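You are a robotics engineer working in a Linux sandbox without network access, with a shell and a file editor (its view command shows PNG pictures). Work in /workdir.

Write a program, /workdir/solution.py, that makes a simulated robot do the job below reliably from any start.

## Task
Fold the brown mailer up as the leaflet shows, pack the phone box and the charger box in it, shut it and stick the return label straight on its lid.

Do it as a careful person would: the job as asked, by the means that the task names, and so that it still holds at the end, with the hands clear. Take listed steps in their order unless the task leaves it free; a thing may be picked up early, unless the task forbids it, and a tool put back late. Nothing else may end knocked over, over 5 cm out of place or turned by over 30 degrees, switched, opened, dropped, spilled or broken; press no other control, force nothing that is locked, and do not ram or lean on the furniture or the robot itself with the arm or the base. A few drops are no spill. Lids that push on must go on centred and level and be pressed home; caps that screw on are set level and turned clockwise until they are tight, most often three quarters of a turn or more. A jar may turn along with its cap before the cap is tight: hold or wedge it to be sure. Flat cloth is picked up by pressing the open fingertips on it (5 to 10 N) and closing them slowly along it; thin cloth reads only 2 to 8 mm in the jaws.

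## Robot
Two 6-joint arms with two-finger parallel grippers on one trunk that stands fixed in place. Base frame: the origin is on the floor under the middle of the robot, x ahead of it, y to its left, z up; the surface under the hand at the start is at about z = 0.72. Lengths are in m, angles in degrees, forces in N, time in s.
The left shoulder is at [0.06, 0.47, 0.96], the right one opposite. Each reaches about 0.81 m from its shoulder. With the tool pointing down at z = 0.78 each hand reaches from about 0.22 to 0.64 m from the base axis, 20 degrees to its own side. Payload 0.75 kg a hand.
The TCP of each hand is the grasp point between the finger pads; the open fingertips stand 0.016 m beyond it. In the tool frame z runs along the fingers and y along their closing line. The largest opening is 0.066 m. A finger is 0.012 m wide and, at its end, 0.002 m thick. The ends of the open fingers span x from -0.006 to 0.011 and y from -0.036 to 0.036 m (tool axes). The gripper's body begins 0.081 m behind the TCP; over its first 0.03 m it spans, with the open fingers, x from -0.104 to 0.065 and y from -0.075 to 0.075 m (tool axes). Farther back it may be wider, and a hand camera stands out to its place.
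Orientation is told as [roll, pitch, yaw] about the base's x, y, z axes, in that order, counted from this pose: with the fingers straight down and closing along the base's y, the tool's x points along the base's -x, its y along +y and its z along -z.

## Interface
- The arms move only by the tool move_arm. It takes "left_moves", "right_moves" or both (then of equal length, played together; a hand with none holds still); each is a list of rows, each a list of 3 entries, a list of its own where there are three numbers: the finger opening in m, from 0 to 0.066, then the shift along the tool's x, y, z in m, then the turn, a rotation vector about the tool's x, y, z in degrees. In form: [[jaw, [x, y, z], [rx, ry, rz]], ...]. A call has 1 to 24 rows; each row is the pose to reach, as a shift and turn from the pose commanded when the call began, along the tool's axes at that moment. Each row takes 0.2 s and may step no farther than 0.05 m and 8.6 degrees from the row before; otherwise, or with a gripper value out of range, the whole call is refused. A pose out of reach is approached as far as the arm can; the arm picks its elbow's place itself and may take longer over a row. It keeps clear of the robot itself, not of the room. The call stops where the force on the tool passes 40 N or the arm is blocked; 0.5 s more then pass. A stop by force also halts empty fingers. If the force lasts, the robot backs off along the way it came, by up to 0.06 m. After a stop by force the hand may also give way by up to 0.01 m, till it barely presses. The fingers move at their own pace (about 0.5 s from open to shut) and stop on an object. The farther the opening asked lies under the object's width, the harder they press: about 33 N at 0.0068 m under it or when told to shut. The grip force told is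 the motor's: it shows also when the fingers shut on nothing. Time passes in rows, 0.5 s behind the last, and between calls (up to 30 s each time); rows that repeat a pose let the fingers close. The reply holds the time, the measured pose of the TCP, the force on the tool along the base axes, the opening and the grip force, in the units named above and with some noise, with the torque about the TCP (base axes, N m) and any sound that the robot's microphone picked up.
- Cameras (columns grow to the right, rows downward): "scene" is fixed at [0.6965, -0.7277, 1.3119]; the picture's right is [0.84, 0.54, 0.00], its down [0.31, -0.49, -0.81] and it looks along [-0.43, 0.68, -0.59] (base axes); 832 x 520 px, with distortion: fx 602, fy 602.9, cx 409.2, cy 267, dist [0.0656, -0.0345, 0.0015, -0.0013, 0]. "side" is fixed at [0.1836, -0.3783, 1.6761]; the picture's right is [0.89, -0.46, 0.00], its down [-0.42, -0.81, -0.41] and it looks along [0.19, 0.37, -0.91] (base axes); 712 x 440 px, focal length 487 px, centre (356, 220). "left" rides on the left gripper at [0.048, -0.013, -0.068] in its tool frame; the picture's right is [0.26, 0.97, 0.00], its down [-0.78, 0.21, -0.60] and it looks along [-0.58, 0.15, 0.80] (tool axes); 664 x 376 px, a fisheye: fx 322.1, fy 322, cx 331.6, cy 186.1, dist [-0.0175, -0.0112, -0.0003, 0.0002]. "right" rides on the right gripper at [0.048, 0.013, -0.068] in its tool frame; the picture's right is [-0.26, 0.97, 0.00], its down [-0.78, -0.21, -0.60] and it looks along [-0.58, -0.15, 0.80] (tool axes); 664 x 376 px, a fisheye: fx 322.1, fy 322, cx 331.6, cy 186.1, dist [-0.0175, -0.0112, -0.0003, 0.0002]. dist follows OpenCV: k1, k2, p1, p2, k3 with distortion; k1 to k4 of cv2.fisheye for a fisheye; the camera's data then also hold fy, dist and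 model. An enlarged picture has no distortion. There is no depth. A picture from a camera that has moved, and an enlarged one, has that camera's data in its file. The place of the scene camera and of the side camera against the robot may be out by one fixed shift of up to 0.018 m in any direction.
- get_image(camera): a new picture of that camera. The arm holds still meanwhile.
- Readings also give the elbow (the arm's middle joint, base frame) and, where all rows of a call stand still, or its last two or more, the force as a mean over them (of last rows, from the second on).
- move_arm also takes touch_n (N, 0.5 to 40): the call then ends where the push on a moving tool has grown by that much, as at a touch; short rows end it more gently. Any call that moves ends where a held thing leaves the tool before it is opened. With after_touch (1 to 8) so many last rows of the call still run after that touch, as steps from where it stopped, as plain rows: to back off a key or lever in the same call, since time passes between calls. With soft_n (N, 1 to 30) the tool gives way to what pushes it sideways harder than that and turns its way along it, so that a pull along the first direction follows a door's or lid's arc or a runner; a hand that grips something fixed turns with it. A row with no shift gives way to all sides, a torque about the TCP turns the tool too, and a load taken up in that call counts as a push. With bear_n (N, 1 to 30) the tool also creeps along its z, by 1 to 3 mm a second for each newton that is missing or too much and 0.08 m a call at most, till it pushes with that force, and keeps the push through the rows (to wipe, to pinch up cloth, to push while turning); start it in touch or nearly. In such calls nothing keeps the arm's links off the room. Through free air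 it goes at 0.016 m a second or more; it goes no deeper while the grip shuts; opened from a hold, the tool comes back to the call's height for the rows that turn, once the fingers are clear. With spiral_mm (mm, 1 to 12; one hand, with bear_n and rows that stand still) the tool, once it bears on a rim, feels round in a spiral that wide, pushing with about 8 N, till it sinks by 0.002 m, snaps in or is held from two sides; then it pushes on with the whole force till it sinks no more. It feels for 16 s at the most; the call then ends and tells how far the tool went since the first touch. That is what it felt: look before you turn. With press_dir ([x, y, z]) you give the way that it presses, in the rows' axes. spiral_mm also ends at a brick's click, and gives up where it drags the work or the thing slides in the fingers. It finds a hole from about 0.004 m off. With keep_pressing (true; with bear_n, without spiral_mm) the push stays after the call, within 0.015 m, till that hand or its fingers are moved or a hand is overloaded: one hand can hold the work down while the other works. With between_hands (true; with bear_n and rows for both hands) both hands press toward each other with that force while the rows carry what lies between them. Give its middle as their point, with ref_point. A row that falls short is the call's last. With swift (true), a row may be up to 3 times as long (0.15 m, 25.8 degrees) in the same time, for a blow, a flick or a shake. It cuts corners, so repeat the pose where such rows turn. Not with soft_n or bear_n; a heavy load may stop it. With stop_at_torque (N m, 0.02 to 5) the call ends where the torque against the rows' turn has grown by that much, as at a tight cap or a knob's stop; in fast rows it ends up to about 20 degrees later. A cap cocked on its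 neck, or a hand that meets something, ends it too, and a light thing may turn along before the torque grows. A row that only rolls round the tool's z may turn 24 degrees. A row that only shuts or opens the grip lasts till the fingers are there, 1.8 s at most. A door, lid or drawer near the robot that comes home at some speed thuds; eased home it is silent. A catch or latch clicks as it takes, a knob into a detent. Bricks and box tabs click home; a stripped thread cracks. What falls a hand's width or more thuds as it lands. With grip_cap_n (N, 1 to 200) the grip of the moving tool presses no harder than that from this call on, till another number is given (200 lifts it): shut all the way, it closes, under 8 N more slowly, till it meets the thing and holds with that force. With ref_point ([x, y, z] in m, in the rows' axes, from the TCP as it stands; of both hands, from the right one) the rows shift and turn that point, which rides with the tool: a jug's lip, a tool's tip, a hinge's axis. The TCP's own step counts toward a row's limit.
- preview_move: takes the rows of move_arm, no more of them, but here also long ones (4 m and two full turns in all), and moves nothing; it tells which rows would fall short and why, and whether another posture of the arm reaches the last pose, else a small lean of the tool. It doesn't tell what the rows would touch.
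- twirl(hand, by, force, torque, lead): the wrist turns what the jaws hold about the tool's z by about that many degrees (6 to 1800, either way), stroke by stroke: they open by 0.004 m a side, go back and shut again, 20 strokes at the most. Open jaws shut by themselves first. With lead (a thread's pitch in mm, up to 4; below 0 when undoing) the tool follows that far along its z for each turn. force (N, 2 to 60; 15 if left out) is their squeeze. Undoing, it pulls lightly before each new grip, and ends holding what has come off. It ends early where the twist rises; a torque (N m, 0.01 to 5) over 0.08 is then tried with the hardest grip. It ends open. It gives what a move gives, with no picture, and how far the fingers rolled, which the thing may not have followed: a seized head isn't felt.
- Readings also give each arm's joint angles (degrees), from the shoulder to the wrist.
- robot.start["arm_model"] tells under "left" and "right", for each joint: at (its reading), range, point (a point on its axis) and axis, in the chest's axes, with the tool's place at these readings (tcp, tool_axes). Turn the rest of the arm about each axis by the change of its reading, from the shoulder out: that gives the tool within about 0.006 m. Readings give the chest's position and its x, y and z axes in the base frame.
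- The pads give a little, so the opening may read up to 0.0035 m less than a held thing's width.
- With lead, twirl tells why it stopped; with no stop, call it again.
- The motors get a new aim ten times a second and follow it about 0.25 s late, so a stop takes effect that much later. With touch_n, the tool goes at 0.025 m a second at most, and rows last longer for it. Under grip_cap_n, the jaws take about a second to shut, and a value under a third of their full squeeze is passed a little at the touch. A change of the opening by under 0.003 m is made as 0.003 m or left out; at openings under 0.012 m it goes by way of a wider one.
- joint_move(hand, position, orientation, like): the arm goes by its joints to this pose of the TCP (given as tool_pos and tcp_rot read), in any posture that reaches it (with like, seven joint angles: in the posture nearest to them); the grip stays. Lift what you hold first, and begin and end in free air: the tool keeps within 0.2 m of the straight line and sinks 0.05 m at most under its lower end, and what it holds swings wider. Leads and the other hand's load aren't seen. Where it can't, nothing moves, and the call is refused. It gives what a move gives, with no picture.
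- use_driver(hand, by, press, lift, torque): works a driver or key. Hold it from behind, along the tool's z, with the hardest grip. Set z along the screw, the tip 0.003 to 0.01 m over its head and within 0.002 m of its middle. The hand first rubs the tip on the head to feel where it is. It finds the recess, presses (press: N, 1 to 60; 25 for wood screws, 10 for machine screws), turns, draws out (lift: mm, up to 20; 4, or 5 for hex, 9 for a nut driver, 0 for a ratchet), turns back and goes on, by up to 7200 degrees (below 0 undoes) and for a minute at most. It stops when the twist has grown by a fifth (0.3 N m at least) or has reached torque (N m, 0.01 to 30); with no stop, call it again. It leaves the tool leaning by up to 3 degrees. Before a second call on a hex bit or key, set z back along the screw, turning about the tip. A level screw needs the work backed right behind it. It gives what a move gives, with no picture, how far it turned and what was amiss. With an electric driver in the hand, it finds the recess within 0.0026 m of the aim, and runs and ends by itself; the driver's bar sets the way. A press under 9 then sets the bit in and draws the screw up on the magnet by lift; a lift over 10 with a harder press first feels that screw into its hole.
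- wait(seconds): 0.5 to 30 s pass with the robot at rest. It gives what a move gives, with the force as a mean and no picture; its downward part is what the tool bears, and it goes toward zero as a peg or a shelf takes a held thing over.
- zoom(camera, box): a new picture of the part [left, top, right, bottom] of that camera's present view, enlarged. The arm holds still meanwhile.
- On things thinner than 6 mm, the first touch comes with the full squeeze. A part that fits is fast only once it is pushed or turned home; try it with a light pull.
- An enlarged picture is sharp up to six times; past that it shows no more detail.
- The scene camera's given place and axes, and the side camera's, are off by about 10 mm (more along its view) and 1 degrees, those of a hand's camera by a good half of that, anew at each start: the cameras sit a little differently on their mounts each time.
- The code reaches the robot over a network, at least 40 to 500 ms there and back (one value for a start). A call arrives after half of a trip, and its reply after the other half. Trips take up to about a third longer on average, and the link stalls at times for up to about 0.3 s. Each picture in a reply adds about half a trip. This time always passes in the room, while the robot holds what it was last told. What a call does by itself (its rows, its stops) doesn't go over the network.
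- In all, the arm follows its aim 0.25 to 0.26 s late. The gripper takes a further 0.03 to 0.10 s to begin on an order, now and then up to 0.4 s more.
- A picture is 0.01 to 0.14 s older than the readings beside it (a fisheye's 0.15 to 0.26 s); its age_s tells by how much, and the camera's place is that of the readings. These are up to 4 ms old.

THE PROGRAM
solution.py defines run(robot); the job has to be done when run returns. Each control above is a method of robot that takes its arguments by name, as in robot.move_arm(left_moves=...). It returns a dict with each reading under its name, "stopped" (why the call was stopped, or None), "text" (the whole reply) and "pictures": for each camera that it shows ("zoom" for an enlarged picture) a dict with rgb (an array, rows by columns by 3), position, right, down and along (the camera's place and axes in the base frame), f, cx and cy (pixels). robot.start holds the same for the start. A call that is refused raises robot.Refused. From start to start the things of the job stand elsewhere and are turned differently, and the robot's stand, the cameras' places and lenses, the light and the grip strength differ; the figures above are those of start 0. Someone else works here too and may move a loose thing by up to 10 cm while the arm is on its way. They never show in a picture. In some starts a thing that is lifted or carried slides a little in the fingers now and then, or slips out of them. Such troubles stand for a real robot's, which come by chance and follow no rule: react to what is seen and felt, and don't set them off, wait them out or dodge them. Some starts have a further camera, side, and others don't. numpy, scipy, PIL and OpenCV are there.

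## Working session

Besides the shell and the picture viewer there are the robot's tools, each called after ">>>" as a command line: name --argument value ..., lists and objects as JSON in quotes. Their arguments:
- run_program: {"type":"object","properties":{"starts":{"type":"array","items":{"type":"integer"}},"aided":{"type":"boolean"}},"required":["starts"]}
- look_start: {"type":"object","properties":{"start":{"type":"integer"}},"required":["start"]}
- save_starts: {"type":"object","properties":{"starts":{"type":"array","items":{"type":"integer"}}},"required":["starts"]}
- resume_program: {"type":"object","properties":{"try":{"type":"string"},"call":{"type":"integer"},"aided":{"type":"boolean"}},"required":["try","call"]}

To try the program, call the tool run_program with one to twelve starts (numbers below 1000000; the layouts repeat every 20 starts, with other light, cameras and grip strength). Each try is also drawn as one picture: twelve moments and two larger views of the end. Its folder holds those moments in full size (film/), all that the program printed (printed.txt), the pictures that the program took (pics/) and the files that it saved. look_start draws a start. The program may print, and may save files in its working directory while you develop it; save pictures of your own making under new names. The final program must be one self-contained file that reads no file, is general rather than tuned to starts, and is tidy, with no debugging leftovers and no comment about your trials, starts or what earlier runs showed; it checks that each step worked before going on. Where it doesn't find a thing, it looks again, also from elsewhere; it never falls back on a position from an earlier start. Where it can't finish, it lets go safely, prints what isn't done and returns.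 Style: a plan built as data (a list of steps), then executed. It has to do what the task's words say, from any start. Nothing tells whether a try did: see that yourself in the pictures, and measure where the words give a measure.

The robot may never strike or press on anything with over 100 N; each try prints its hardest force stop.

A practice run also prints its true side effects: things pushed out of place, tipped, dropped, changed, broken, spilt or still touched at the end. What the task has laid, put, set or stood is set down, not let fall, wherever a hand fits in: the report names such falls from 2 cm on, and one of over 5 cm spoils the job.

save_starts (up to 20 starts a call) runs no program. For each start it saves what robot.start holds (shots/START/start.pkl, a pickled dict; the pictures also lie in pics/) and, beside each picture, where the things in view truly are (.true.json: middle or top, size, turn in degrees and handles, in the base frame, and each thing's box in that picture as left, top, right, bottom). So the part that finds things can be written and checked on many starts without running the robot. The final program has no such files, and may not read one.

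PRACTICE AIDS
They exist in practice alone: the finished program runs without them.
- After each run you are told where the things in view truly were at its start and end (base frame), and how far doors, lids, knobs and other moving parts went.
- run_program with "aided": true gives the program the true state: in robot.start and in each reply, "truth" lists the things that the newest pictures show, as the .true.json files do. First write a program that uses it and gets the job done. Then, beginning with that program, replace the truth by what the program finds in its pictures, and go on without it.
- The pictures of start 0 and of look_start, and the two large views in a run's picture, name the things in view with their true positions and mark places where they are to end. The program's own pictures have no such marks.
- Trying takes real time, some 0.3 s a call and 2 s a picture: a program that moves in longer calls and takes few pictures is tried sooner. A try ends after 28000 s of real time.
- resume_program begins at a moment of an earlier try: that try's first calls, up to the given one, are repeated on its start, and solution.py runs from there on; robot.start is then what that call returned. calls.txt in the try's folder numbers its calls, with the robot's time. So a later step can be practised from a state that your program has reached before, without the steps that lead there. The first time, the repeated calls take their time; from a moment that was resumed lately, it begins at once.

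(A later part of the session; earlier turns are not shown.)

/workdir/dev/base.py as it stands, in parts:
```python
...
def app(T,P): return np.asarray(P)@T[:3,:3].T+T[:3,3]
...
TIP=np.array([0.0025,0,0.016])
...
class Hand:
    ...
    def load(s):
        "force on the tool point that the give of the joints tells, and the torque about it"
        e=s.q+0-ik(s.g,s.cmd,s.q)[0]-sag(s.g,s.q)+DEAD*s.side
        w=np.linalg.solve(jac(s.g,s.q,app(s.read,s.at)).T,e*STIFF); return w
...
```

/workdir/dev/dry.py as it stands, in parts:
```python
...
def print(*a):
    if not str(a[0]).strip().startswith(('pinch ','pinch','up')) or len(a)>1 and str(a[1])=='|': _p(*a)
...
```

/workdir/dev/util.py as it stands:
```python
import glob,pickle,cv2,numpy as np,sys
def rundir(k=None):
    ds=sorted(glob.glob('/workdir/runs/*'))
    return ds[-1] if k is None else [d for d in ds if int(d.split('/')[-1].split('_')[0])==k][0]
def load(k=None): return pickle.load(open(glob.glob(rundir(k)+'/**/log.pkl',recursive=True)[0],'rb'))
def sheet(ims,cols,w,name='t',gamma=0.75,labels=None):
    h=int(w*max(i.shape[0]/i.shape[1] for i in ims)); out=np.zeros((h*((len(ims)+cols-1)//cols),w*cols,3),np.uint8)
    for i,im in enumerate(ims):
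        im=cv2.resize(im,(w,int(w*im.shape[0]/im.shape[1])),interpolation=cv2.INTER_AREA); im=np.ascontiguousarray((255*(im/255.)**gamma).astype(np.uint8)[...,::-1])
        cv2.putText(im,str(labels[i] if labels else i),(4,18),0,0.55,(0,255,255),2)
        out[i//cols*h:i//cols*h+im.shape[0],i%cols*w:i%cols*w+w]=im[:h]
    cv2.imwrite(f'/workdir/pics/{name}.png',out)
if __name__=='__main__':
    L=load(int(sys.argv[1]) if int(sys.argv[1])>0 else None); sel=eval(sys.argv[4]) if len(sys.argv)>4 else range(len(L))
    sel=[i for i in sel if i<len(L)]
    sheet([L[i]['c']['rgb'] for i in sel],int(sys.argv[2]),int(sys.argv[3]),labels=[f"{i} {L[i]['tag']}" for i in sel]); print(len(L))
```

```bash
cd /workdir/dev; python3 util.py 47 3 640 "[1,10,12]"; python3 - <<'E'
import pickle,numpy as np
exec(open('base.py').read())
M=pickle.load(open('/workdir/runs/047_start16/mlog.pkl','rb'))
for m in M[:9]: print(m['t'],m['n'],(app(m['read'],TIP)*1e3).round(1),(app(m['cmd'],TIP)*1e3).round(1),m['F'])
E
```

```text
13
628.2 left [320.5 224.6 855.3] [323.3 222.9 859.3] [ 1.1 -0.7 -0.5]
634.3 left [345.9 133.2 790.6] [343.8 130.  791.8] [0.7 0.3 5.6]
635.5 left [346.  131.4 791. ] [346.3 125.5 794.1] [-4.   4.3  6.5]
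636.8 left [346.5 131.5 790.9] [341.4 131.  788.8] [-0.1  0.2  7.3]
638.0 left [346.4 131.6 790.8] [339.6 131.8 787.3] [0.  0.4 8.7]
640.9 left [353.  133.7 787.5] [326.2 152.1 754. ] [ 3.3 -0.3 34.3]
644.0 left [342.1 133.1 791.9] [346.6 124.4 806.8] [-0.6  0.  -2.7]
646.0 left [328.3 225.5 854.4] [330.8 223.9 861.4] [ 3.8 -2.6 -0.3]
651.1 left [331.1 225.  857.2] [334.1 225.4 864.6] [ 3.2 -2.  -0.7]
```

View /workdir/pics/t.png

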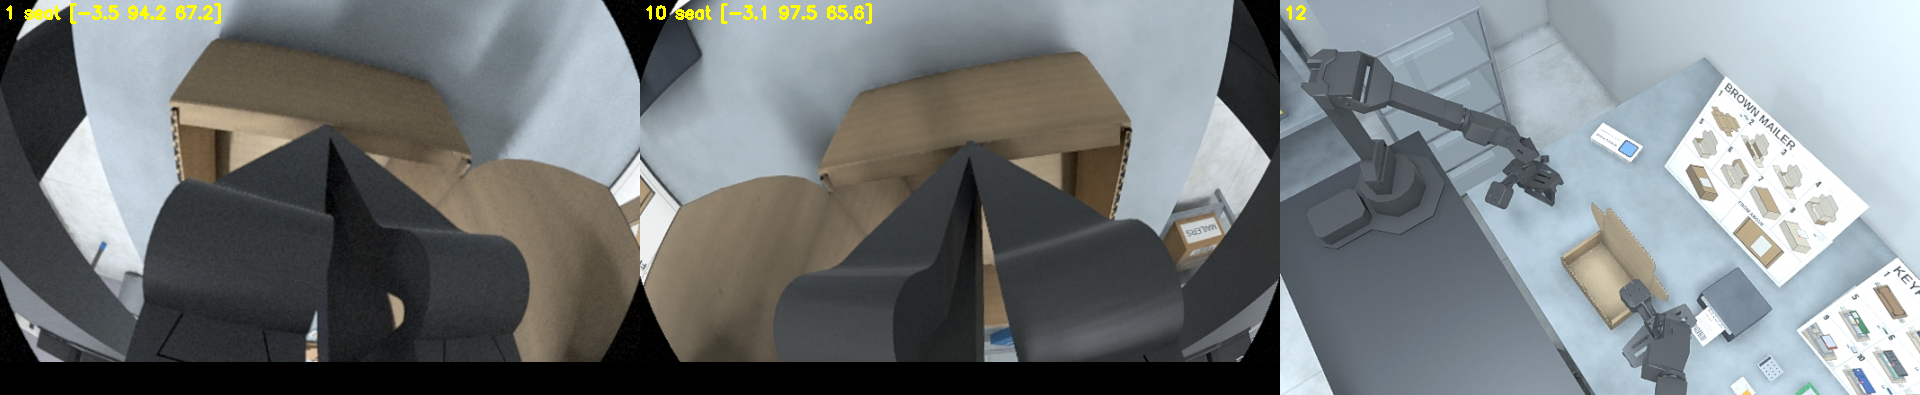

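```bash
cd /workdir/dev; ls -la; wc -l *.py; cat base.py
```

```text
total 156
drwxr-xr-x 2 agent agent  4096 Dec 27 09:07 .
drwxr-xr-x 8 agent agent  4096 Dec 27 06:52 ..
-rw-r--r-- 1 agent agent   779 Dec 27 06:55 a1.py
-rw-r--r-- 1 agent agent  1508 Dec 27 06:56 a2.py
-rw-r--r-- 1 agent agent   541 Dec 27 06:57 a3.py
-rw-r--r-- 1 agent agent   562 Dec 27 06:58 a4.py
-rw-r--r-- 1 agent agent  1032 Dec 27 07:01 a5.py
-rw-r--r-- 1 agent agent   469 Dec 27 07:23 a6.py
-rw-r--r-- 1 agent agent   180 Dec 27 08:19 a7.py
-rw-r--r-- 1 agent agent 11682 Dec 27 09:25 base.py
-rw-r--r-- 1 agent agent 18794 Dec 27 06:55 cal6.pkl
-rw-r--r-- 1 agent agent  3514 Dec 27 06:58 calib.py
-rw-r--r-- 1 agent agent  2876 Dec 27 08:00 chk.py
-rw-r--r-- 1 agent agent  3742 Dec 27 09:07 dry.py
-rw-r--r-- 1 agent agent  1776 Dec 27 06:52 e1.py
-rw-r--r-- 1 agent agent  1085 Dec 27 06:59 e2.py
-rw-r--r-- 1 agent agent  2050 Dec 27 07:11 e3.py
-rw-r--r-- 1 agent agent  2051 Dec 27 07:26 e4.py
-rw-r--r-- 1 agent agent   829 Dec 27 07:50 e5.py
-rw-r--r-- 1 agent agent   454 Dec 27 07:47 e6.py
-rw-r--r-- 1 agent agent  1036 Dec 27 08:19 e7.py
-rw-r--r-- 1 agent agent   137 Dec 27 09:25 e8.py
-rw-r--r-- 1 agent agent  2817 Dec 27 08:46 exp.py
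-rw-r--r-- 1 agent agent  1707 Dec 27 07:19 lay.py
-rwxr-xr-x 1 agent agent    93 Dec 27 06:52 mk.sh
-rw-r--r-- 1 agent agent   580 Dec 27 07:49 ml.py
-rw-r--r-- 1 agent agent  4257 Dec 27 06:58 model.py
-rw-r--r-- 1 agent agent   962 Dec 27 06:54 outl.py
-rw-r--r-- 1 agent agent  3999 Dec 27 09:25 paths.py
-rw-r--r-- 1 agent agent  5203 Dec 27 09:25 steps.py
-rw-r--r-- 1 agent agent  1195 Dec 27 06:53 util.py
   14 a1.py
   23 a2.py
    7 a3.py
    8 a4.py
   19 a5.py
    8 a6.py
    5 a7.py
  193 base.py
   54 calib.py
   41 chk.py
   61 dry.py
   25 e1.py
   20 e2.py
   25 e3.py
   31 e4.py
   17 e5.py
    7 e6.py
   18 e7.py
    4 e8.py
   42 exp.py
   25 lay.py
    7 ml.py
   57 model.py
   11 outl.py
   45 paths.py
   78 steps.py
   16 util.py
  861 total
import numpy as np, cv2, pickle, time
from scipy.optimize import least_squares
np.set_printoptions(precision=4,suppress=True,linewidth=160)
R0=np.diag([-1.,1,-1]); TABLE=0.72; SIDE={'left':1,'right':-1}; UP=np.array([0,0,1.])
norm=np.linalg.norm
def unit(v): v=np.asarray(v,float); return v/norm(v)
def rot(v): return cv2.Rodrigues(np.asarray(v,float))[0]
def logr(R):
    w=np.array([R[2,1]-R[1,2],R[0,2]-R[2,0],R[1,0]-R[0,1]])/2; s=norm(w); c=(np.trace(R)-1)/2
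    if s<1e-6 and c<0: return cv2.Rodrigues(np.ascontiguousarray(R))[0].ravel()
    return w*(np.arctan2(s,c)/s if s>1e-9 else 1)
def rx(a): c,s=np.cos(a),np.sin(a); return np.array([[1,0,0],[0,c,-s],[0,s,c]])
def ry(a): c,s=np.cos(a),np.sin(a); return np.array([[c,0,s],[0,1,0],[-s,0,c]])
def rz(a): c,s=np.cos(a),np.sin(a); return np.array([[c,-s,0],[s,c,0],[0,0,1]])
rad=np.radians; deg=np.degrees
def pose(p,R=np.eye(3)):
    T=np.eye(4); T[:3,:3]=R; T[:3,3]=p; return T
def inv(T): return pose(-T[:3,:3].T@T[:3,3],T[:3,:3].T)
def app(T,P): return np.asarray(P)@T[:3,:3].T+T[:3,3]
def twist(x): return pose(x[:3],rot(x[3:6]))
def blend(A,B,t): return pose(A[:3,3]+t*(B[:3,3]-A[:3,3]),A[:3,:3]@rot(t*logr(A[:3,:3].T@B[:3,:3])))
def aim(az,tilt,roll=0):
    "tool leaning by tilt so that it points toward azimuth az; roll 0: tool -x toward az"
    return rz(rad(az))@ry(-rad(tilt))@R0@rz(rad(roll))
TIP=np.array([0.0025,0,0.016])
def at_tip(p,R,off=TIP): return pose(np.asarray(p)-R@off,R)
LIM=rad([[-175,175],[-104,70],[2,178],[-175,175],[-105,126],[-175,175]])
UPPER=np.array([0.0596,0,0.3]); FORE=0.3; HAND=0.1997
def links(g,q):
    S=np.array([0.06,0.47*g,0.96]); R1=rz(-g*q[0]); R2=R1@ry(q[1]); E=S+R2@UPPER; R3=R2@ry(q[2]); W=E+R3[:,2]*FORE
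    R4=R3@rz(-g*q[3]); R=R4@ry(q[4])@rz(-g*q[5])
    return pose(W+R[:,2]*HAND,R),np.array([S,S,E,W,W,W]),np.array([-g*UP,R1[:,1],R1[:,1],-g*R3[:,2],R4[:,1],-g*R[:,2]])
def fk(g,q): return links(g,q)[0]
def jac(g,q,p=None):
    T,P,A=links(g,q); return np.vstack([np.cross(A,(T[:3,3] if p is None else p)-P).T,A.T])
def gravity(g,q):
    T,P,A=links(g,q); pts=np.array([(P[1]+P[2])/2,(P[2]+P[4])/2,app(T,[0,0,-0.11])]); m=np.array([[1,1,1],[1,1,1],[0,1,1],[0,0,1],[0,0,1],[0,0,1]])*[0.8,0.9,0.9]
    return -9.81*(m*((pts[None,:,1]-P[:,1,None])*A[:,0,None]-(pts[None,:,0]-P[:,0,None])*A[:,1,None])).sum(1)
def ik(g,T,near):
    "joint angles nearest to `near`, and by how much the pose is out of range"
    d=T[:3,3]-T[:3,2]*HAND-[0.06,0.47*g,0.96]; a=np.arctan2(d[1],d[0]); r=np.hypot(d[0],d[1]); D=norm(d); U=norm(UPPER); b=np.arctan2(UPPER[0],UPPER[2])
    e=np.arccos(np.clip((D*D-U*U-FORE**2)/(2*U*FORE),-1,1))
    q2=np.arctan2(r,d[2])-np.arctan2(FORE*np.sin(e),U+FORE*np.cos(e))-b; q3=e+b
    M=(rz(a)@ry(q2+q3)).T@T[:3,:3]; best=None
    for s in(1,-1):
        q=np.array([-g*a,q2,q3,-g*np.arctan2(s*M[1,2],s*M[0,2]),s*np.arccos(np.clip(M[2,2],-1,1)),-g*np.arctan2(s*M[2,1],-s*M[2,0])])
        for j in(3,5): q[j]+=2*np.pi*np.round((near[j]-q[j])/(2*np.pi))
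        if best is None or norm(q-near)<norm(best-near): best=q
    return best,max(0,D-U-FORE+0.004)*10+np.maximum(0,np.maximum(LIM[:,0]-best,best-LIM[:,1])).sum()
def project(c,P,T=None):
    "pixels of base-frame points; T: camera pose (columns right, down, along)"
    if T is None: T=cam_pose(c)
    d=(np.asarray(P)-T[:3,3])@T[:3,:3]; k=c.get('dist')
    if c.get('model')=='fisheye':
        r=np.hypot(d[...,0],d[...,1])+1e-12; t=np.minimum(np.arctan2(r,d[...,2]),1.6); t2=t*t
        g=t*(1+t2*(k[0]+t2*(k[1]+t2*(k[2]+t2*k[3]))))/r; x=d[...,0]*g; y=d[...,1]*g
    else:
        z=np.maximum(d[...,2],1e-4); x=d[...,0]/z; y=d[...,1]/z
        if k is not None:
            r2=np.minimum(x*x+y*y,1.5); g=1+r2*(k[0]+r2*(k[1]+r2*k[4]))
            x,y=x*g+2*k[2]*x*y+k[3]*(r2+2*x*x),y*g+k[2]*(r2+2*y*y)+2*k[3]*x*y
    return np.stack([x*c['f']+c['cx'],y*c.get('fy',c['f'])+c['cy']],-1)
def cam_pose(c):
    u,_,v=np.linalg.svd(np.array([c['right'],c['down'],c['along']]).T); return pose(c['position'],u@v)
def read_pose(r,h):
    a=rad(r[h+'_tcp_rot']); return pose(r[h+'_tool_pos'],rz(a[2])@ry(a[1])@rx(a[0])@R0)
class Hand:
    def __init__(s,name): s.name=name; s.g=SIDE[name]; s.cal=np.zeros(21); s.q=None; s.side=np.zeros(6); s.trim=np.zeros(6); s.push=np.zeros(3); s.at=TIP
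    def fix(s,q,cal=None):
        "read pose -> true pose"
        p=s.cal if cal is None else cal; dq=p[6:12].copy(); dq[[1,2,4]]+=p[12:15]*gravity(s.g,q)[[1,2,4]]
        S=pose([0.06,0.47*s.g,0.96]); return S@twist(p[15:21])@inv(S)@fk(s.g,q+dq)@inv(fk(s.g,q))
    @property
    def T(s): return s.fix(s.q)@s.read
    def load(s):
        "force on the tool point that the give of the joints tells, and the torque about it"
        e=s.q+0-ik(s.g,s.cmd,s.q)[0]-sag(s.g,s.q)+DEAD*s.side
        w=np.linalg.solve(jac(s.g,s.q,app(s.read,s.at)).T,e*STIFF); return w
    def to_read(s,T,near):
        q,_=ik(s.g,T,near)
        for _ in range(2): Tr=inv(s.fix(q))@T; q,bad=ik(s.g,Tr,q)
        return Tr,q,bad
class Bot:
    def __init__(s,robot):
        s.r=robot; s.log=[]; s.mlog=[]; s.h={n:Hand(n) for n in SIDE}; s.truth={}; s.now={}; s.ang={}; s.way=None; s.keys=set()
        r=robot.start if 'left_tool_pos' in robot.start else robot.wait(seconds=0.5)
        s.take(r)
        for n,h in s.h.items():
            h.cmd=fk(h.g,h.q-sag(h.g,h.q)); h.qc=h.q.copy(); h.goal=h.T; h.jaw=0.066 if h.width>0.06 else h.width if h.grip<5 else 0
            if r['time']==0: h.cmd[:3,:3]=R0
    def take(s,r,tag=''):
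        if 'left_tool_pos' in r:
            for n,h in s.h.items():
                h.read=read_pose(r,n); h.F=np.array(r.get(n+'_mean force',r[n+'_contact_force'])); h.width=r[n+'_gripper_width']; h.grip=r[n+'_grasp_force']
                h.q=rad(np.array(r[n+'_joint angles'])[[0,1,3,4,5,6]])
            s.last=r
        new=[k for k in r if k not in s.keys]
        if s.keys and new: print('  new',{k:str(r[k])[:60] for k in new})
        s.keys|=set(new)
        s.now={t['name'].replace('brown mailer ',''):t for t in r.get('truth',[])}; s.truth.update(s.now)
        return r
    def move(s,left=None,right=None,step=0.03,turn=7,hold=0,**kw):
        "left/right: true pose, or list of pose | (pose,jaw)"
        ways={}
        for n,w in(('left',left),('right',right)):
            if w is None: continue
            if not isinstance(w,list): w=[w]
            h=s.h[n]; out=[(h.goal,h.jaw,h.push)]
            for x in w:
                x=(x if isinstance(x,tuple) else(x,))+(None,None)
                out.append(tuple(o if v is None else np.asarray(v,float) for o,v in zip(out[-1],x)))
            ways[n]=out
        m=max(len(w) for w in ways.values()); rows={n:[] for n in ways}
        for w in ways.values(): w+= [w[-1]]*(m-len(w))
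        for i in range(1,m):
            k=1
            for w in ways.values():
                A,B=w[i-1][0],w[i][0]
                k=max(k,norm(B[:3,3]-A[:3,3])/step,deg(norm(logr(A[:3,:3].T@B[:3,:3])))/turn,norm(w[i][2]-w[i-1][2])/4)
            k=int(np.ceil(k-1e-6))
            for n,w in ways.items():
                for t in np.arange(1,k+1)/k: rows[n].append((blend(w[i-1][0],w[i][0],t),)+tuple(w[i-1][j]+t*(w[i][j]-w[i-1][j]) for j in(1,2)))
        for n in rows:
            h=s.h[n]; q=h.qc; out=[]
            for T,j,f in rows[n]+[rows[n][-1]]*hold:
                Tr,q1,bad=h.to_read(T,q)
                if bad>0: raise ValueError(f'out of range {n} {bad:.3f} {deg(q1).round()}')
                out.append((servo(h,q,q1,f),j,T,q1,f)); q=q1
            rows[n]=out
        i=0
        while i<len(next(iter(rows.values()))):
            prev={n:rows[n][i-1][0] if i else s.h[n].cmd for n in rows}
            if any(norm(prev[n][:3,3]-rows[n][i][0][:3,3])>0.049 or norm(logr(prev[n][:3,:3].T@rows[n][i][0][:3,:3]))>rad(8.4) for n in rows):
                for n in rows: rows[n].insert(i,(blend(prev[n],rows[n][i][0],0.5),)+rows[n][i][1:])
            else: i+=1
        N=i
        for a in range(0,N,24):
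            arg={}; before={n:s.h[n].q for n in rows}
            for n in rows:
                Ci=inv(s.h[n].cmd); arg[n+'_moves']=[[float(np.clip(j,0,0.066)),(Ci@T)[:3,3].tolist(),deg(logr((Ci@T)[:3,:3])).tolist()] for T,j,*_ in rows[n][a:a+24]]
            r=s.take(s.r.move_arm(**arg,**kw))
            for n in rows:
                h=s.h[n]; h.cmd,h.jaw,h.goal,h.qc,h.push=rows[n][a:a+24][-1]
                s.mlog.append(dict(n=n,path=[x[3] for x in rows[n][a:a+24]],cmd=h.cmd,q=h.q,read=h.read,q0=before[n],F=h.F,M=r[n+'_wrist_torque'],hold=hold,stopped=r['stopped'],t=r['time']))
            odd=[l for l in r['text'].split('\n') if not l.startswith(('left_','right_','time','chest','stops so')) and 'joints allow' not in l]
            if odd: print('  !',r['time'],odd)
            if r['stopped'] or 'bear_n' in kw or any('short' in l for l in odd):
                for n in rows: h=s.h[n]; h.cmd=h.read.copy(); h.goal=h.T; h.qc=h.q; h.push=np.zeros(3)
                if r['stopped']: return r
        return r
    def settle(s,*names,tol=0.0012,tries=3):
        for _ in range(tries):
            todo={}
            for n in names:
                h=s.h[n]
                if norm(app(h.T,TIP)-app(h.goal,TIP))<tol: continue
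                e=h.qc-ik(h.g,h.read,h.q)[0]; big=np.abs(e)>rad(0.06); same=np.sign(e)*h.side>0.5
                h.trim=h.trim+np.clip(e*np.where(same,0.9,0.4),-0.015,0.015)*big; h.side=np.where(big,np.sign(e),h.side); todo[n]=h.goal
            if not todo: return
            s.move(**todo,hold=1)
    def jmove(s,**goal):
        "move in joint space; goal: pose or (pose,jaw)"
        ways={}
        for n,x in goal.items():
            h=s.h[n]; T,j=x if isinstance(x,tuple) else(x,h.jaw); near=h.qc.copy(); near[3:]=[0,1.,0]
            q=best_q(h,T,h.qc[4]<0); ways[n]=(h.qc,q,h.jaw,j)
        k=int(max(max(np.abs(w[1]-w[0]).max()/rad(5),2) for w in ways.values()))
        path={n:[(s.h[n].fix(q)@fk(s.h[n].g,q),w[2]+t*(w[3]-w[2])) for t in np.arange(1,k+1)/k for q in[w[0]+t*(w[1]-w[0])]] for n,w in ways.items()}
        return s.move(**path,step=0.03,turn=6.5,hold=1)
    def swing(s,n,T,flip):
        "joint move to T with the wrist bent the usual way or the other"
        h=s.h[n]; q=best_q(h,T,flip); C=fk(h.g,q-sag(h.g,q)); M=C[:3,:3]@R0
        r=s.take(s.r.joint_move(hand=n,position=C[:3,3].tolist(),orientation=deg([np.arctan2(M[2,1],M[2,2]),-np.arcsin(M[2,0]),np.arctan2(M[1,0],M[0,0])]).tolist(),like=np.insert(deg(q),2,0).tolist()))
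        print('swing',r['time'],deg(q).round(),deg(h.q).round(),r['stopped'])
        h.cmd,h.qc,h.goal=C,q,T; h.trim=np.zeros(6)
    def pic(s,cam,box=None,tag=''):
        r=s.take(s.r.get_image(camera=cam) if box is None else s.r.zoom(camera=cam,box=[int(x) for x in box]))
        c=next(iter(r['pictures'].values()))
        s.log.append(dict(cam=cam,tag=tag,c=c,truth=r.get('truth'),**{n:dict(T=h.T,read=h.read,q=h.q,F=h.F,width=h.width,cmd=h.cmd.copy(),cal=h.cal) for n,h in s.h.items()}))
        return c
    def save(s): pickle.dump(s.log,open('log.pkl','wb')); pickle.dump(s.mlog,open('mlog.pkl','wb'))
DEAD=rad([0.25,0.67,0.45,0.15,0.12,0.3])
def sag(g,q): return rad([0,0.14,0.14,0,0.1,0])*gravity(g,q)
STIFF=np.array([60,245,220,12,37,12.])
def servo(h,q0,q1,push):
    h.side=np.clip(h.side+(q1-q0)/rad(0.15),-1,1)
    give=jac(h.g,q1,app(fk(h.g,q1),h.at))[:3].T@push/STIFF if push.any() else 0
    return fk(h.g,q1-sag(h.g,q1)+DEAD*h.side+h.trim+give)
def best_q(h,T,flip=False):
    q=h.to_read(T,np.array([0.9,0.5,1.5,0,1.,0]))[1]
    if(q[4]<0)!=flip: q[3:]=[q[3]-np.pi*np.sign(q[3]),-q[4],q[5]-np.pi*np.sign(q[5])]
    return q
def low_tip(R,jaw): return TIP+[0,-np.sign(R[2,1])*(jaw/2+0.001),0]
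```

```bash
cd /workdir/dev; cat model.py calib.py exp.py
```

```text
CARD=0.0028
def _mirror(p): return p+[(x,-y) for x,y in p[::-1]]
def _panels():
    ear=[(59.6,94.9),(112.9,94.9),(111,121.9),(97.1,146.5),(63.7,146.5),(59.6,142.7)]
    P={'base':(None,None,None,[(56.5,-98.2),(56.5,98.2),(-56.5,98.2),(-56.5,-98.2)]),
       'front':('base',(-56.5,0),(0,1),_mirror([(-104.2,1),(-105.5,5.5),(-109.2,9.3),(-114.7,11.2),(-114.7,94.9),(-56.5,94.9)])),
       'back':('base',(56.5,0),(0,-1),_mirror([(56.5,94.9),(115.3,94.9)])),
       'lid':('back',(115.3,0),(0,-1),_mirror([(115.3,87.2),(225.1,87.2)])),
       'tuck':('lid',(225.1,0),(0,-1),_mirror([(225.1,82.5),(255.5,82.5),(264.2,80.9),(271.3,76),(276.1,69.1),(277.9,61)]))}
    for s,g in(('L',1),('R',-1)):
        f=lambda p:[(x,g*y) for x,y in p]
        P['front_ear'+s]=('front',(0,g*94.9),(g,0),f([(-x,y) for x,y in ear]))
        P['back_ear'+s]=('back',(0,g*94.9),(g,0),f(ear))
        P['wing'+s]=('lid',(0,g*87.2),(g,0),f([(117.8,87.2),(218.6,87.2),(200.7,136.7),(164.2,136.7),(153,130.4),(138.5,120.4),(128.1,110.5),(122,102.3),(118.6,94.6)]))
        P['outer'+s]=('base',(0,g*98.2),(g,0),f([(56.5,98.2),(57.8,104),(57.8,157.3),(-57.8,157.3),(-57.8,104),(-56.5,98.2)]))
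        P['top'+s]=('outer'+s,(0,g*157.3),(g,0),f([(53.6,157.3),(53.4,164.1),(-53.4,164.1),(-53.6,157.3)]))
        tab=[(53.4,164.1),(50.5,220.2),(41,220.2),(38.2,222.9),(20.7,222.9),(18.2,220.2)]
        P['inner'+s]=('top'+s,(0,g*164.1),(g,0),f(tab+[(-x,y) for x,y in tab[::-1]]))
    return P
PANELS=_panels()
SLOTS=[np.array([(a*17.6,g*89.2),(a*41.4,g*89.2),(a*41.4,g*93.7),(a*17.6,g*93.7)])/1e3 for a in(1,-1) for g in(1,-1)]
def frames(B,ang):
    "pose of each panel (flat coordinates, z=0 in the card's middle) for box pose B"
    F={}
    for n,(par,pv,ax,_) in PANELS.items():
        if par is None: F[n]=B@pose([0,0,CARD/2]); continue
        R=rot(np.r_[ax,0]*np.radians(ang.get(n,0.))); p=np.r_[pv,0]/1e3; F[n]=F[par]@pose(p-R@p,R)
    return F
def flat_edges(step=0.004):
    polys=[np.float32(p[3])/1e3 for p in PANELS.values()]; out=[]
    ins=lambda q:any(cv2.pointPolygonTest(p,(float(q[0]),float(q[1])),False)>=0 for p in polys) and not any(cv2.pointPolygonTest(np.float32(p),(float(q[0]),float(q[1])),False)>0 for p in SLOTS)
    for p in polys+SLOTS:
        for a,b in zip(p,np.roll(p,-1,0)):
            L=np.linalg.norm(b-a); k=int(round(L/step)); t=(b-a)/L
            for i in range(k):
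                q=a+(b-a)*(i+.5)/k
                for n in(np.array([t[1],-t[0]]),np.array([-t[1],t[0]])):
                    if ins(q-n*0.001) and not ins(q+n*0.001) and not ins(q+n*0.0035): out.append(np.r_[q,CARD,n,0])
    return np.array(out)
FLAT=flat_edges()
def sample(im,uv): return cv2.remap(im,uv[...,0].astype(np.float32),uv[...,1].astype(np.float32),cv2.INTER_LINEAR,borderMode=cv2.BORDER_REPLICATE)
def fit_flat(c,B,T0,sig=(0.02,0.1),radii=(40,25,15,8,5,3,3)):
    "camera pose from the flat blank's outline"
    im=c['rgb'].astype(np.float32); br=cv2.GaussianBlur(im[...,0]-im[...,2],(0,0),0.8); gr=cv2.GaussianBlur(im.mean(2),(0,0),1.); H,W=br.shape
    P=app(B,FLAT[:,:3]); N=FLAT[:,3:]@B[:3,:3].T; x=np.zeros(6)
    for rr in radii:
        T=T0@twist(x); u=project(c,P,T); t=project(c,P+np.cross(N,[0,0,1])*1e-3,T)-u; n=np.c_[t[:,1],-t[:,0]]; n/=np.linalg.norm(n,axis=1)[:,None]
        n*=np.sign(((project(c,P+N*1e-3,T)-u)*n).sum(1))[:,None]
        s=np.arange(-rr-1,rr+1.01,0.5); pr=sample(br,u[:,None]+s[None,:,None]*n[:,None]); g=pr[:,:-2]-pr[:,2:]
        k=np.clip(np.argmax(g*(1-0.3*np.abs(s[1:-1])/rr),1),1,g.shape[1]-2); i=np.arange(len(k))
        d=s[1:-1][k]+0.25*np.clip((g[i,k+1]-g[i,k-1])/np.maximum(2*g[i,k]-g[i,k+1]-g[i,k-1],1e-3),-1,1); e=u+d[:,None]*n
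        gi=sample(gr,e[:,None]-3*n[:,None])[:,0]; go=sample(gr,e[:,None]+np.array([2,3,4,6.])[None,:,None]*n[:,None]).max(1)
        ok=(g[i,k]>5)&(go>0.55*gi)&(e[:,0]>4)&(e[:,0]<W-5)&(e[:,1]>4)&(e[:,1]<H-5)&(sample(br,e[:,None]-3*n[:,None])[:,0]>20)
        if ok.sum()<10: return None,0,0
        f=lambda x:np.r_[((project(c,P[ok],T0@twist(x))-e[ok])*n[ok]).sum(1),x[:3]/sig[0],x[3:]/sig[1]]
        x=least_squares(f,x,loss='cauchy',f_scale=max(0.5,rr/5),max_nfev=10,x_scale=[.01]*3+[.05]*3).x
    r=f(x)[:-6]; return T0@twist(x),int((abs(r)<1).sum()),float(np.median(abs(r)))
GRID=0.004; GX=np.arange(0.0,0.8,GRID); GY=np.arange(-0.6,0.6,GRID)
def overhead(c,T=None,z=TABLE,gx=GX,gy=GY):
    P=np.stack(np.broadcast_arrays(gx[:,None],gy[None,:],z),-1); u=project(c,P,T); H,W=c['rgb'].shape[:2]
    ok=(u[...,0]>2)&(u[...,0]<W-3)&(u[...,1]>2)&(u[...,1]<H-3)
    return sample(c['rgb'],u).astype(np.float32),ok
def find_blank(views):
    "rough pose of the flat blank from (camera, pose) pairs"
    E=0
    for c,T in views:
        im,ok=overhead(c,T); v=im.mean(2); ch=(im[...,0]-im[...,2])/(im[...,0]+im[...,2]+20)
        lit=ok&(v>0.55*np.percentile(v[ok],75)); E=E+np.where(ok&(ch>0.13)&(v>40),1.,np.where(lit&(ch<0.1),-1.,0))
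    E=np.float32(np.clip(E,-1,1)); E=cv2.copyMakeBorder(E,80,80,80,80,cv2.BORDER_CONSTANT,value=0); best=(-1e9,)
    for a in range(-60,61,3):
        m=np.zeros((161,161),np.uint8)
        for p in PANELS.values(): cv2.fillPoly(m,[np.int32((np.array(p[3])/1e3@rz(rad(a))[:2,:2].T/GRID+80)[:,::-1].round())],1)
        t=np.float32(2.*m-cv2.dilate(m,np.ones((13,13),np.uint8))); sc=cv2.matchTemplate(E,t,cv2.TM_CCORR)/np.abs(t).sum()
        i,j=np.unravel_index(np.argmax(sc),sc.shape)
        if sc[i,j]>best[0]: best=(sc[i,j],GX[i],GY[j],a)
    return pose([best[1],best[2],TABLE],rz(rad(best[3]))),best[0]
PRIOR=np.r_[[0.006]*3,[0.012]*3,[0.012,0.012,0.012,0.02,0.02,0.04],[0.002]*3,[0.0015]*3,[0.002]*3]
def true_cam(h,shot,cal=None):
    return h.fix(shot['q'],cal)@cam_pose(shot['c'])@twist((h.cal if cal is None else cal)[:6])
def calibrate(b,shots,B):
    "shots: dict(hand,q,c,rel = camera pose in the blank's frame)"
    def unpack(x): return pose(B[:3,3]+x[:3],rz(x[3])@B[:3,:3]),{'left':x[4:25],'right':x[25:46]}
    for s in shots: s['C']=cam_pose(s['c']); s['dep']=np.array([0,0,0.1])
    def res(x):
        Bx,cal=unpack(x); out=[]
        for s in shots:
            p=cal[s['hand']]; e=inv(Bx@s['rel'])@b.h[s['hand']].fix(s['q'],p)@s['C']@twist(p[:6])
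            out.append(np.r_[app(e,s['dep'])-s['dep'],logr(e[:3,:3])*0.15]/0.0004)
        return np.r_[np.ravel(out),x[2]/0.003,x[4:25]/PRIOR,x[25:]/PRIOR]
    x=least_squares(res,np.r_[np.zeros(4),b.h['left'].cal,b.h['right'].cal],loss='soft_l1',f_scale=2.5,x_scale=np.r_[[0.003]*4,PRIOR,PRIOR],max_nfev=15).x
    B,cal=unpack(x)
    for n in cal: b.h[n].cal=cal[n]
    return B,np.abs(res(np.r_[np.zeros(4),x[4:]])[:6*len(shots)]).reshape(-1,6).max(1)*0.4
SURVEY=[((0.29,0.05,0.90),0,0,0),((0.33,0.10,0.85),-20,-12,-40),((0.40,0.13,0.84),-70,15,-70),((0.33,0.17,0.84),-90,0,0),((0.33,0.08,0.81),-90,25,25),((0.32,0.06,0.83),-50,30,150),((0.30,0.06,0.82),-30,25,20)]
def survey(b):
    B,sc=find_blank([(c,None) for c in b.r.start['pictures'].values()]); shots=[]
    park={n:pose([0.33,0.32*g+B[1,3]*0.5,1.0],R0) for n,g in SIDE.items()}
    b.move(**park,step=0.045)
    for n,g in SIDE.items():
        h=b.h[n]
        for p,az,tilt,roll in SURVEY:
            T=at_tip([p[0],p[1]*g+B[1,3]*(0.5 if B[1,3]*g<0 else 1),p[2]],aim(az*g,tilt,roll*g))
            if ik(g,T,h.q)[1]>0: print('skip'); continue
            b.move(**{n:T},hold=2,step=0.045,turn=8); s=dict(hand=n,q=h.q,c=b.pic(n,tag='cal'))
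            C,k,r=fit_flat(s['c'],B,true_cam(h,s))
            if k>80 and r<0.5: s['rel']=inv(B)@C; shots.append(s)
            else: print('bad shot',n,k,r)
        b.move(**{n:park[n]},step=0.045,turn=8)
    B,r=calibrate(b,shots,B); print('blank',B[:3,3],deg(logr(B[:3,:3])[2]).round(2),'resid',r.round(1))
    for h in b.h.values(): h.goal=h.fix(h.qc)@fk(h.g,h.qc)
    return B
def restore(robot,path):
    b=Bot(robot); d=pickle.load(open(path,'rb'))
    for n,h in b.h.items(): h.cal=d['cal'][n]; h.goal=h.T
    return b,d['B']
def ang(b,*names): return {n:b.truth[n]['now'] for n in(names or b.now) if 'now' in b.truth.get(n,{}) and(names or abs(b.truth[n]['now'])>1)}
def zoomat(b,p,r,tag='',cam='scene'):
    sc=b.cams[cam]; u=project(sc,p); k=r*sc['f']/norm(p-sc['position']); H,W=sc['rgb'].shape[:2]
    return b.pic(cam,[max(0,u[0]-k*1.6),max(0,u[1]-k),min(W,u[0]+k*1.6),min(H,u[1]+k)],tag)
def tipmm(b,n,B,off=TIP): return (app(inv(B),app(b.h[n].T,off))*1e3).round(1)
def guard(f):
    def run(robot):
        st={}
        try: f(robot,st)
        except Exception as e:
            import traceback; print(repr(e),[(f.name,f.lineno) for f in traceback.extract_tb(e.__traceback__)])
        if 'b' in st: st['b'].save()
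    return run
import json
def true_B(b):
    T=b.now; c0=CENT
    A={SHORT[k]:v['now'] for k,v in b.truth.items() if k in SHORT and 'now' in v}; F=frames(np.eye(4),A)
    ks=[k for k in T if k in SHORT and abs(T[k]['centre'][2]-0.7215)<0.002]
    P=np.array([[0,0]]+[app(F[SHORT[k]],np.r_[c0[SHORT[k]],0]/1e3)[:2] for k in ks]); Q=np.array([b.truth['brown mailer']['centre'][:2]]+[T[k]['centre'][:2] for k in ks])
    f=lambda x:np.r_[(P@rz(x[2])[:2,:2].T+x[:2]-Q).ravel(),0.05*(x[2]-rad(b.truth['brown mailer']['yaw']+90))]
    x=least_squares(f,[0,0,0]).x; return pose([x[0],x[1],TABLE],rz(x[2]))
SHORT={'front wall':'front','back wall':'back','lid':'lid','tuck flap':'tuck'}
CENT={'front':(-85.6,0),'back':(85.9,0),'lid':(170.2,0),'tuck':(251.5,0)}
for w,s,g in(('left','L',1),('right','R',-1)):
    for a,k,c in(('front ear','front_ear',(-84.5,119.5)),('back ear','back_ear',(84.5,119.5)),('lid wing','wing',(171.5,109)),('outer wall','outer',(0,127.7)),('wall top','top',(0,160.7)),('inner wall','inner',(0,192.7))):
        SHORT[w+' '+a]=k+s; CENT[k+s]=(c[0],c[1]*g)
def look(b,cam,tag='',quiet=False):
    b.pic(cam,tag=tag); A={SHORT[k]:v['now'] for k,v in b.now.items() if k in SHORT and abs(v.get('now',0))>1.5 and abs(v['now']-b.told.get(k,1e9))>1.5}; b.told.update({k:v['now'] for k,v in b.now.items() if SHORT.get(k) in A})
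    D=inv(b.B)@b.dB@true_B(b)
    if not quiet: print(tag,' '.join(f'{k}={v:.0f}' for k,v in A.items()),'| moved',(D[:2,3]*1e3).round(1),deg(logr(D[:3,:3])[2]).round(1))
def follow(b): b.B=b.dB@true_B(b)
def begin(robot,st,run):
    import glob; path=glob.glob(f'/workdir/runs/{run:03d}_*/cal.pkl')[0]
    b,B=restore(robot,path); b.B=B; st['b']=b; b.told={}; b.dB=pickle.load(open(path,'rb'))['dB']
    return b,Side(b,'left'),Side(b,'right')
def checkpoint(b):
    pickle.dump(dict(B=b.B,dB=b.dB,cal={n:h.cal for n,h in b.h.items()}),open('cal.pkl','wb')); b.r.wait(seconds=0.5)
def follow_now(b): b.pic('scene'); follow(b)
```

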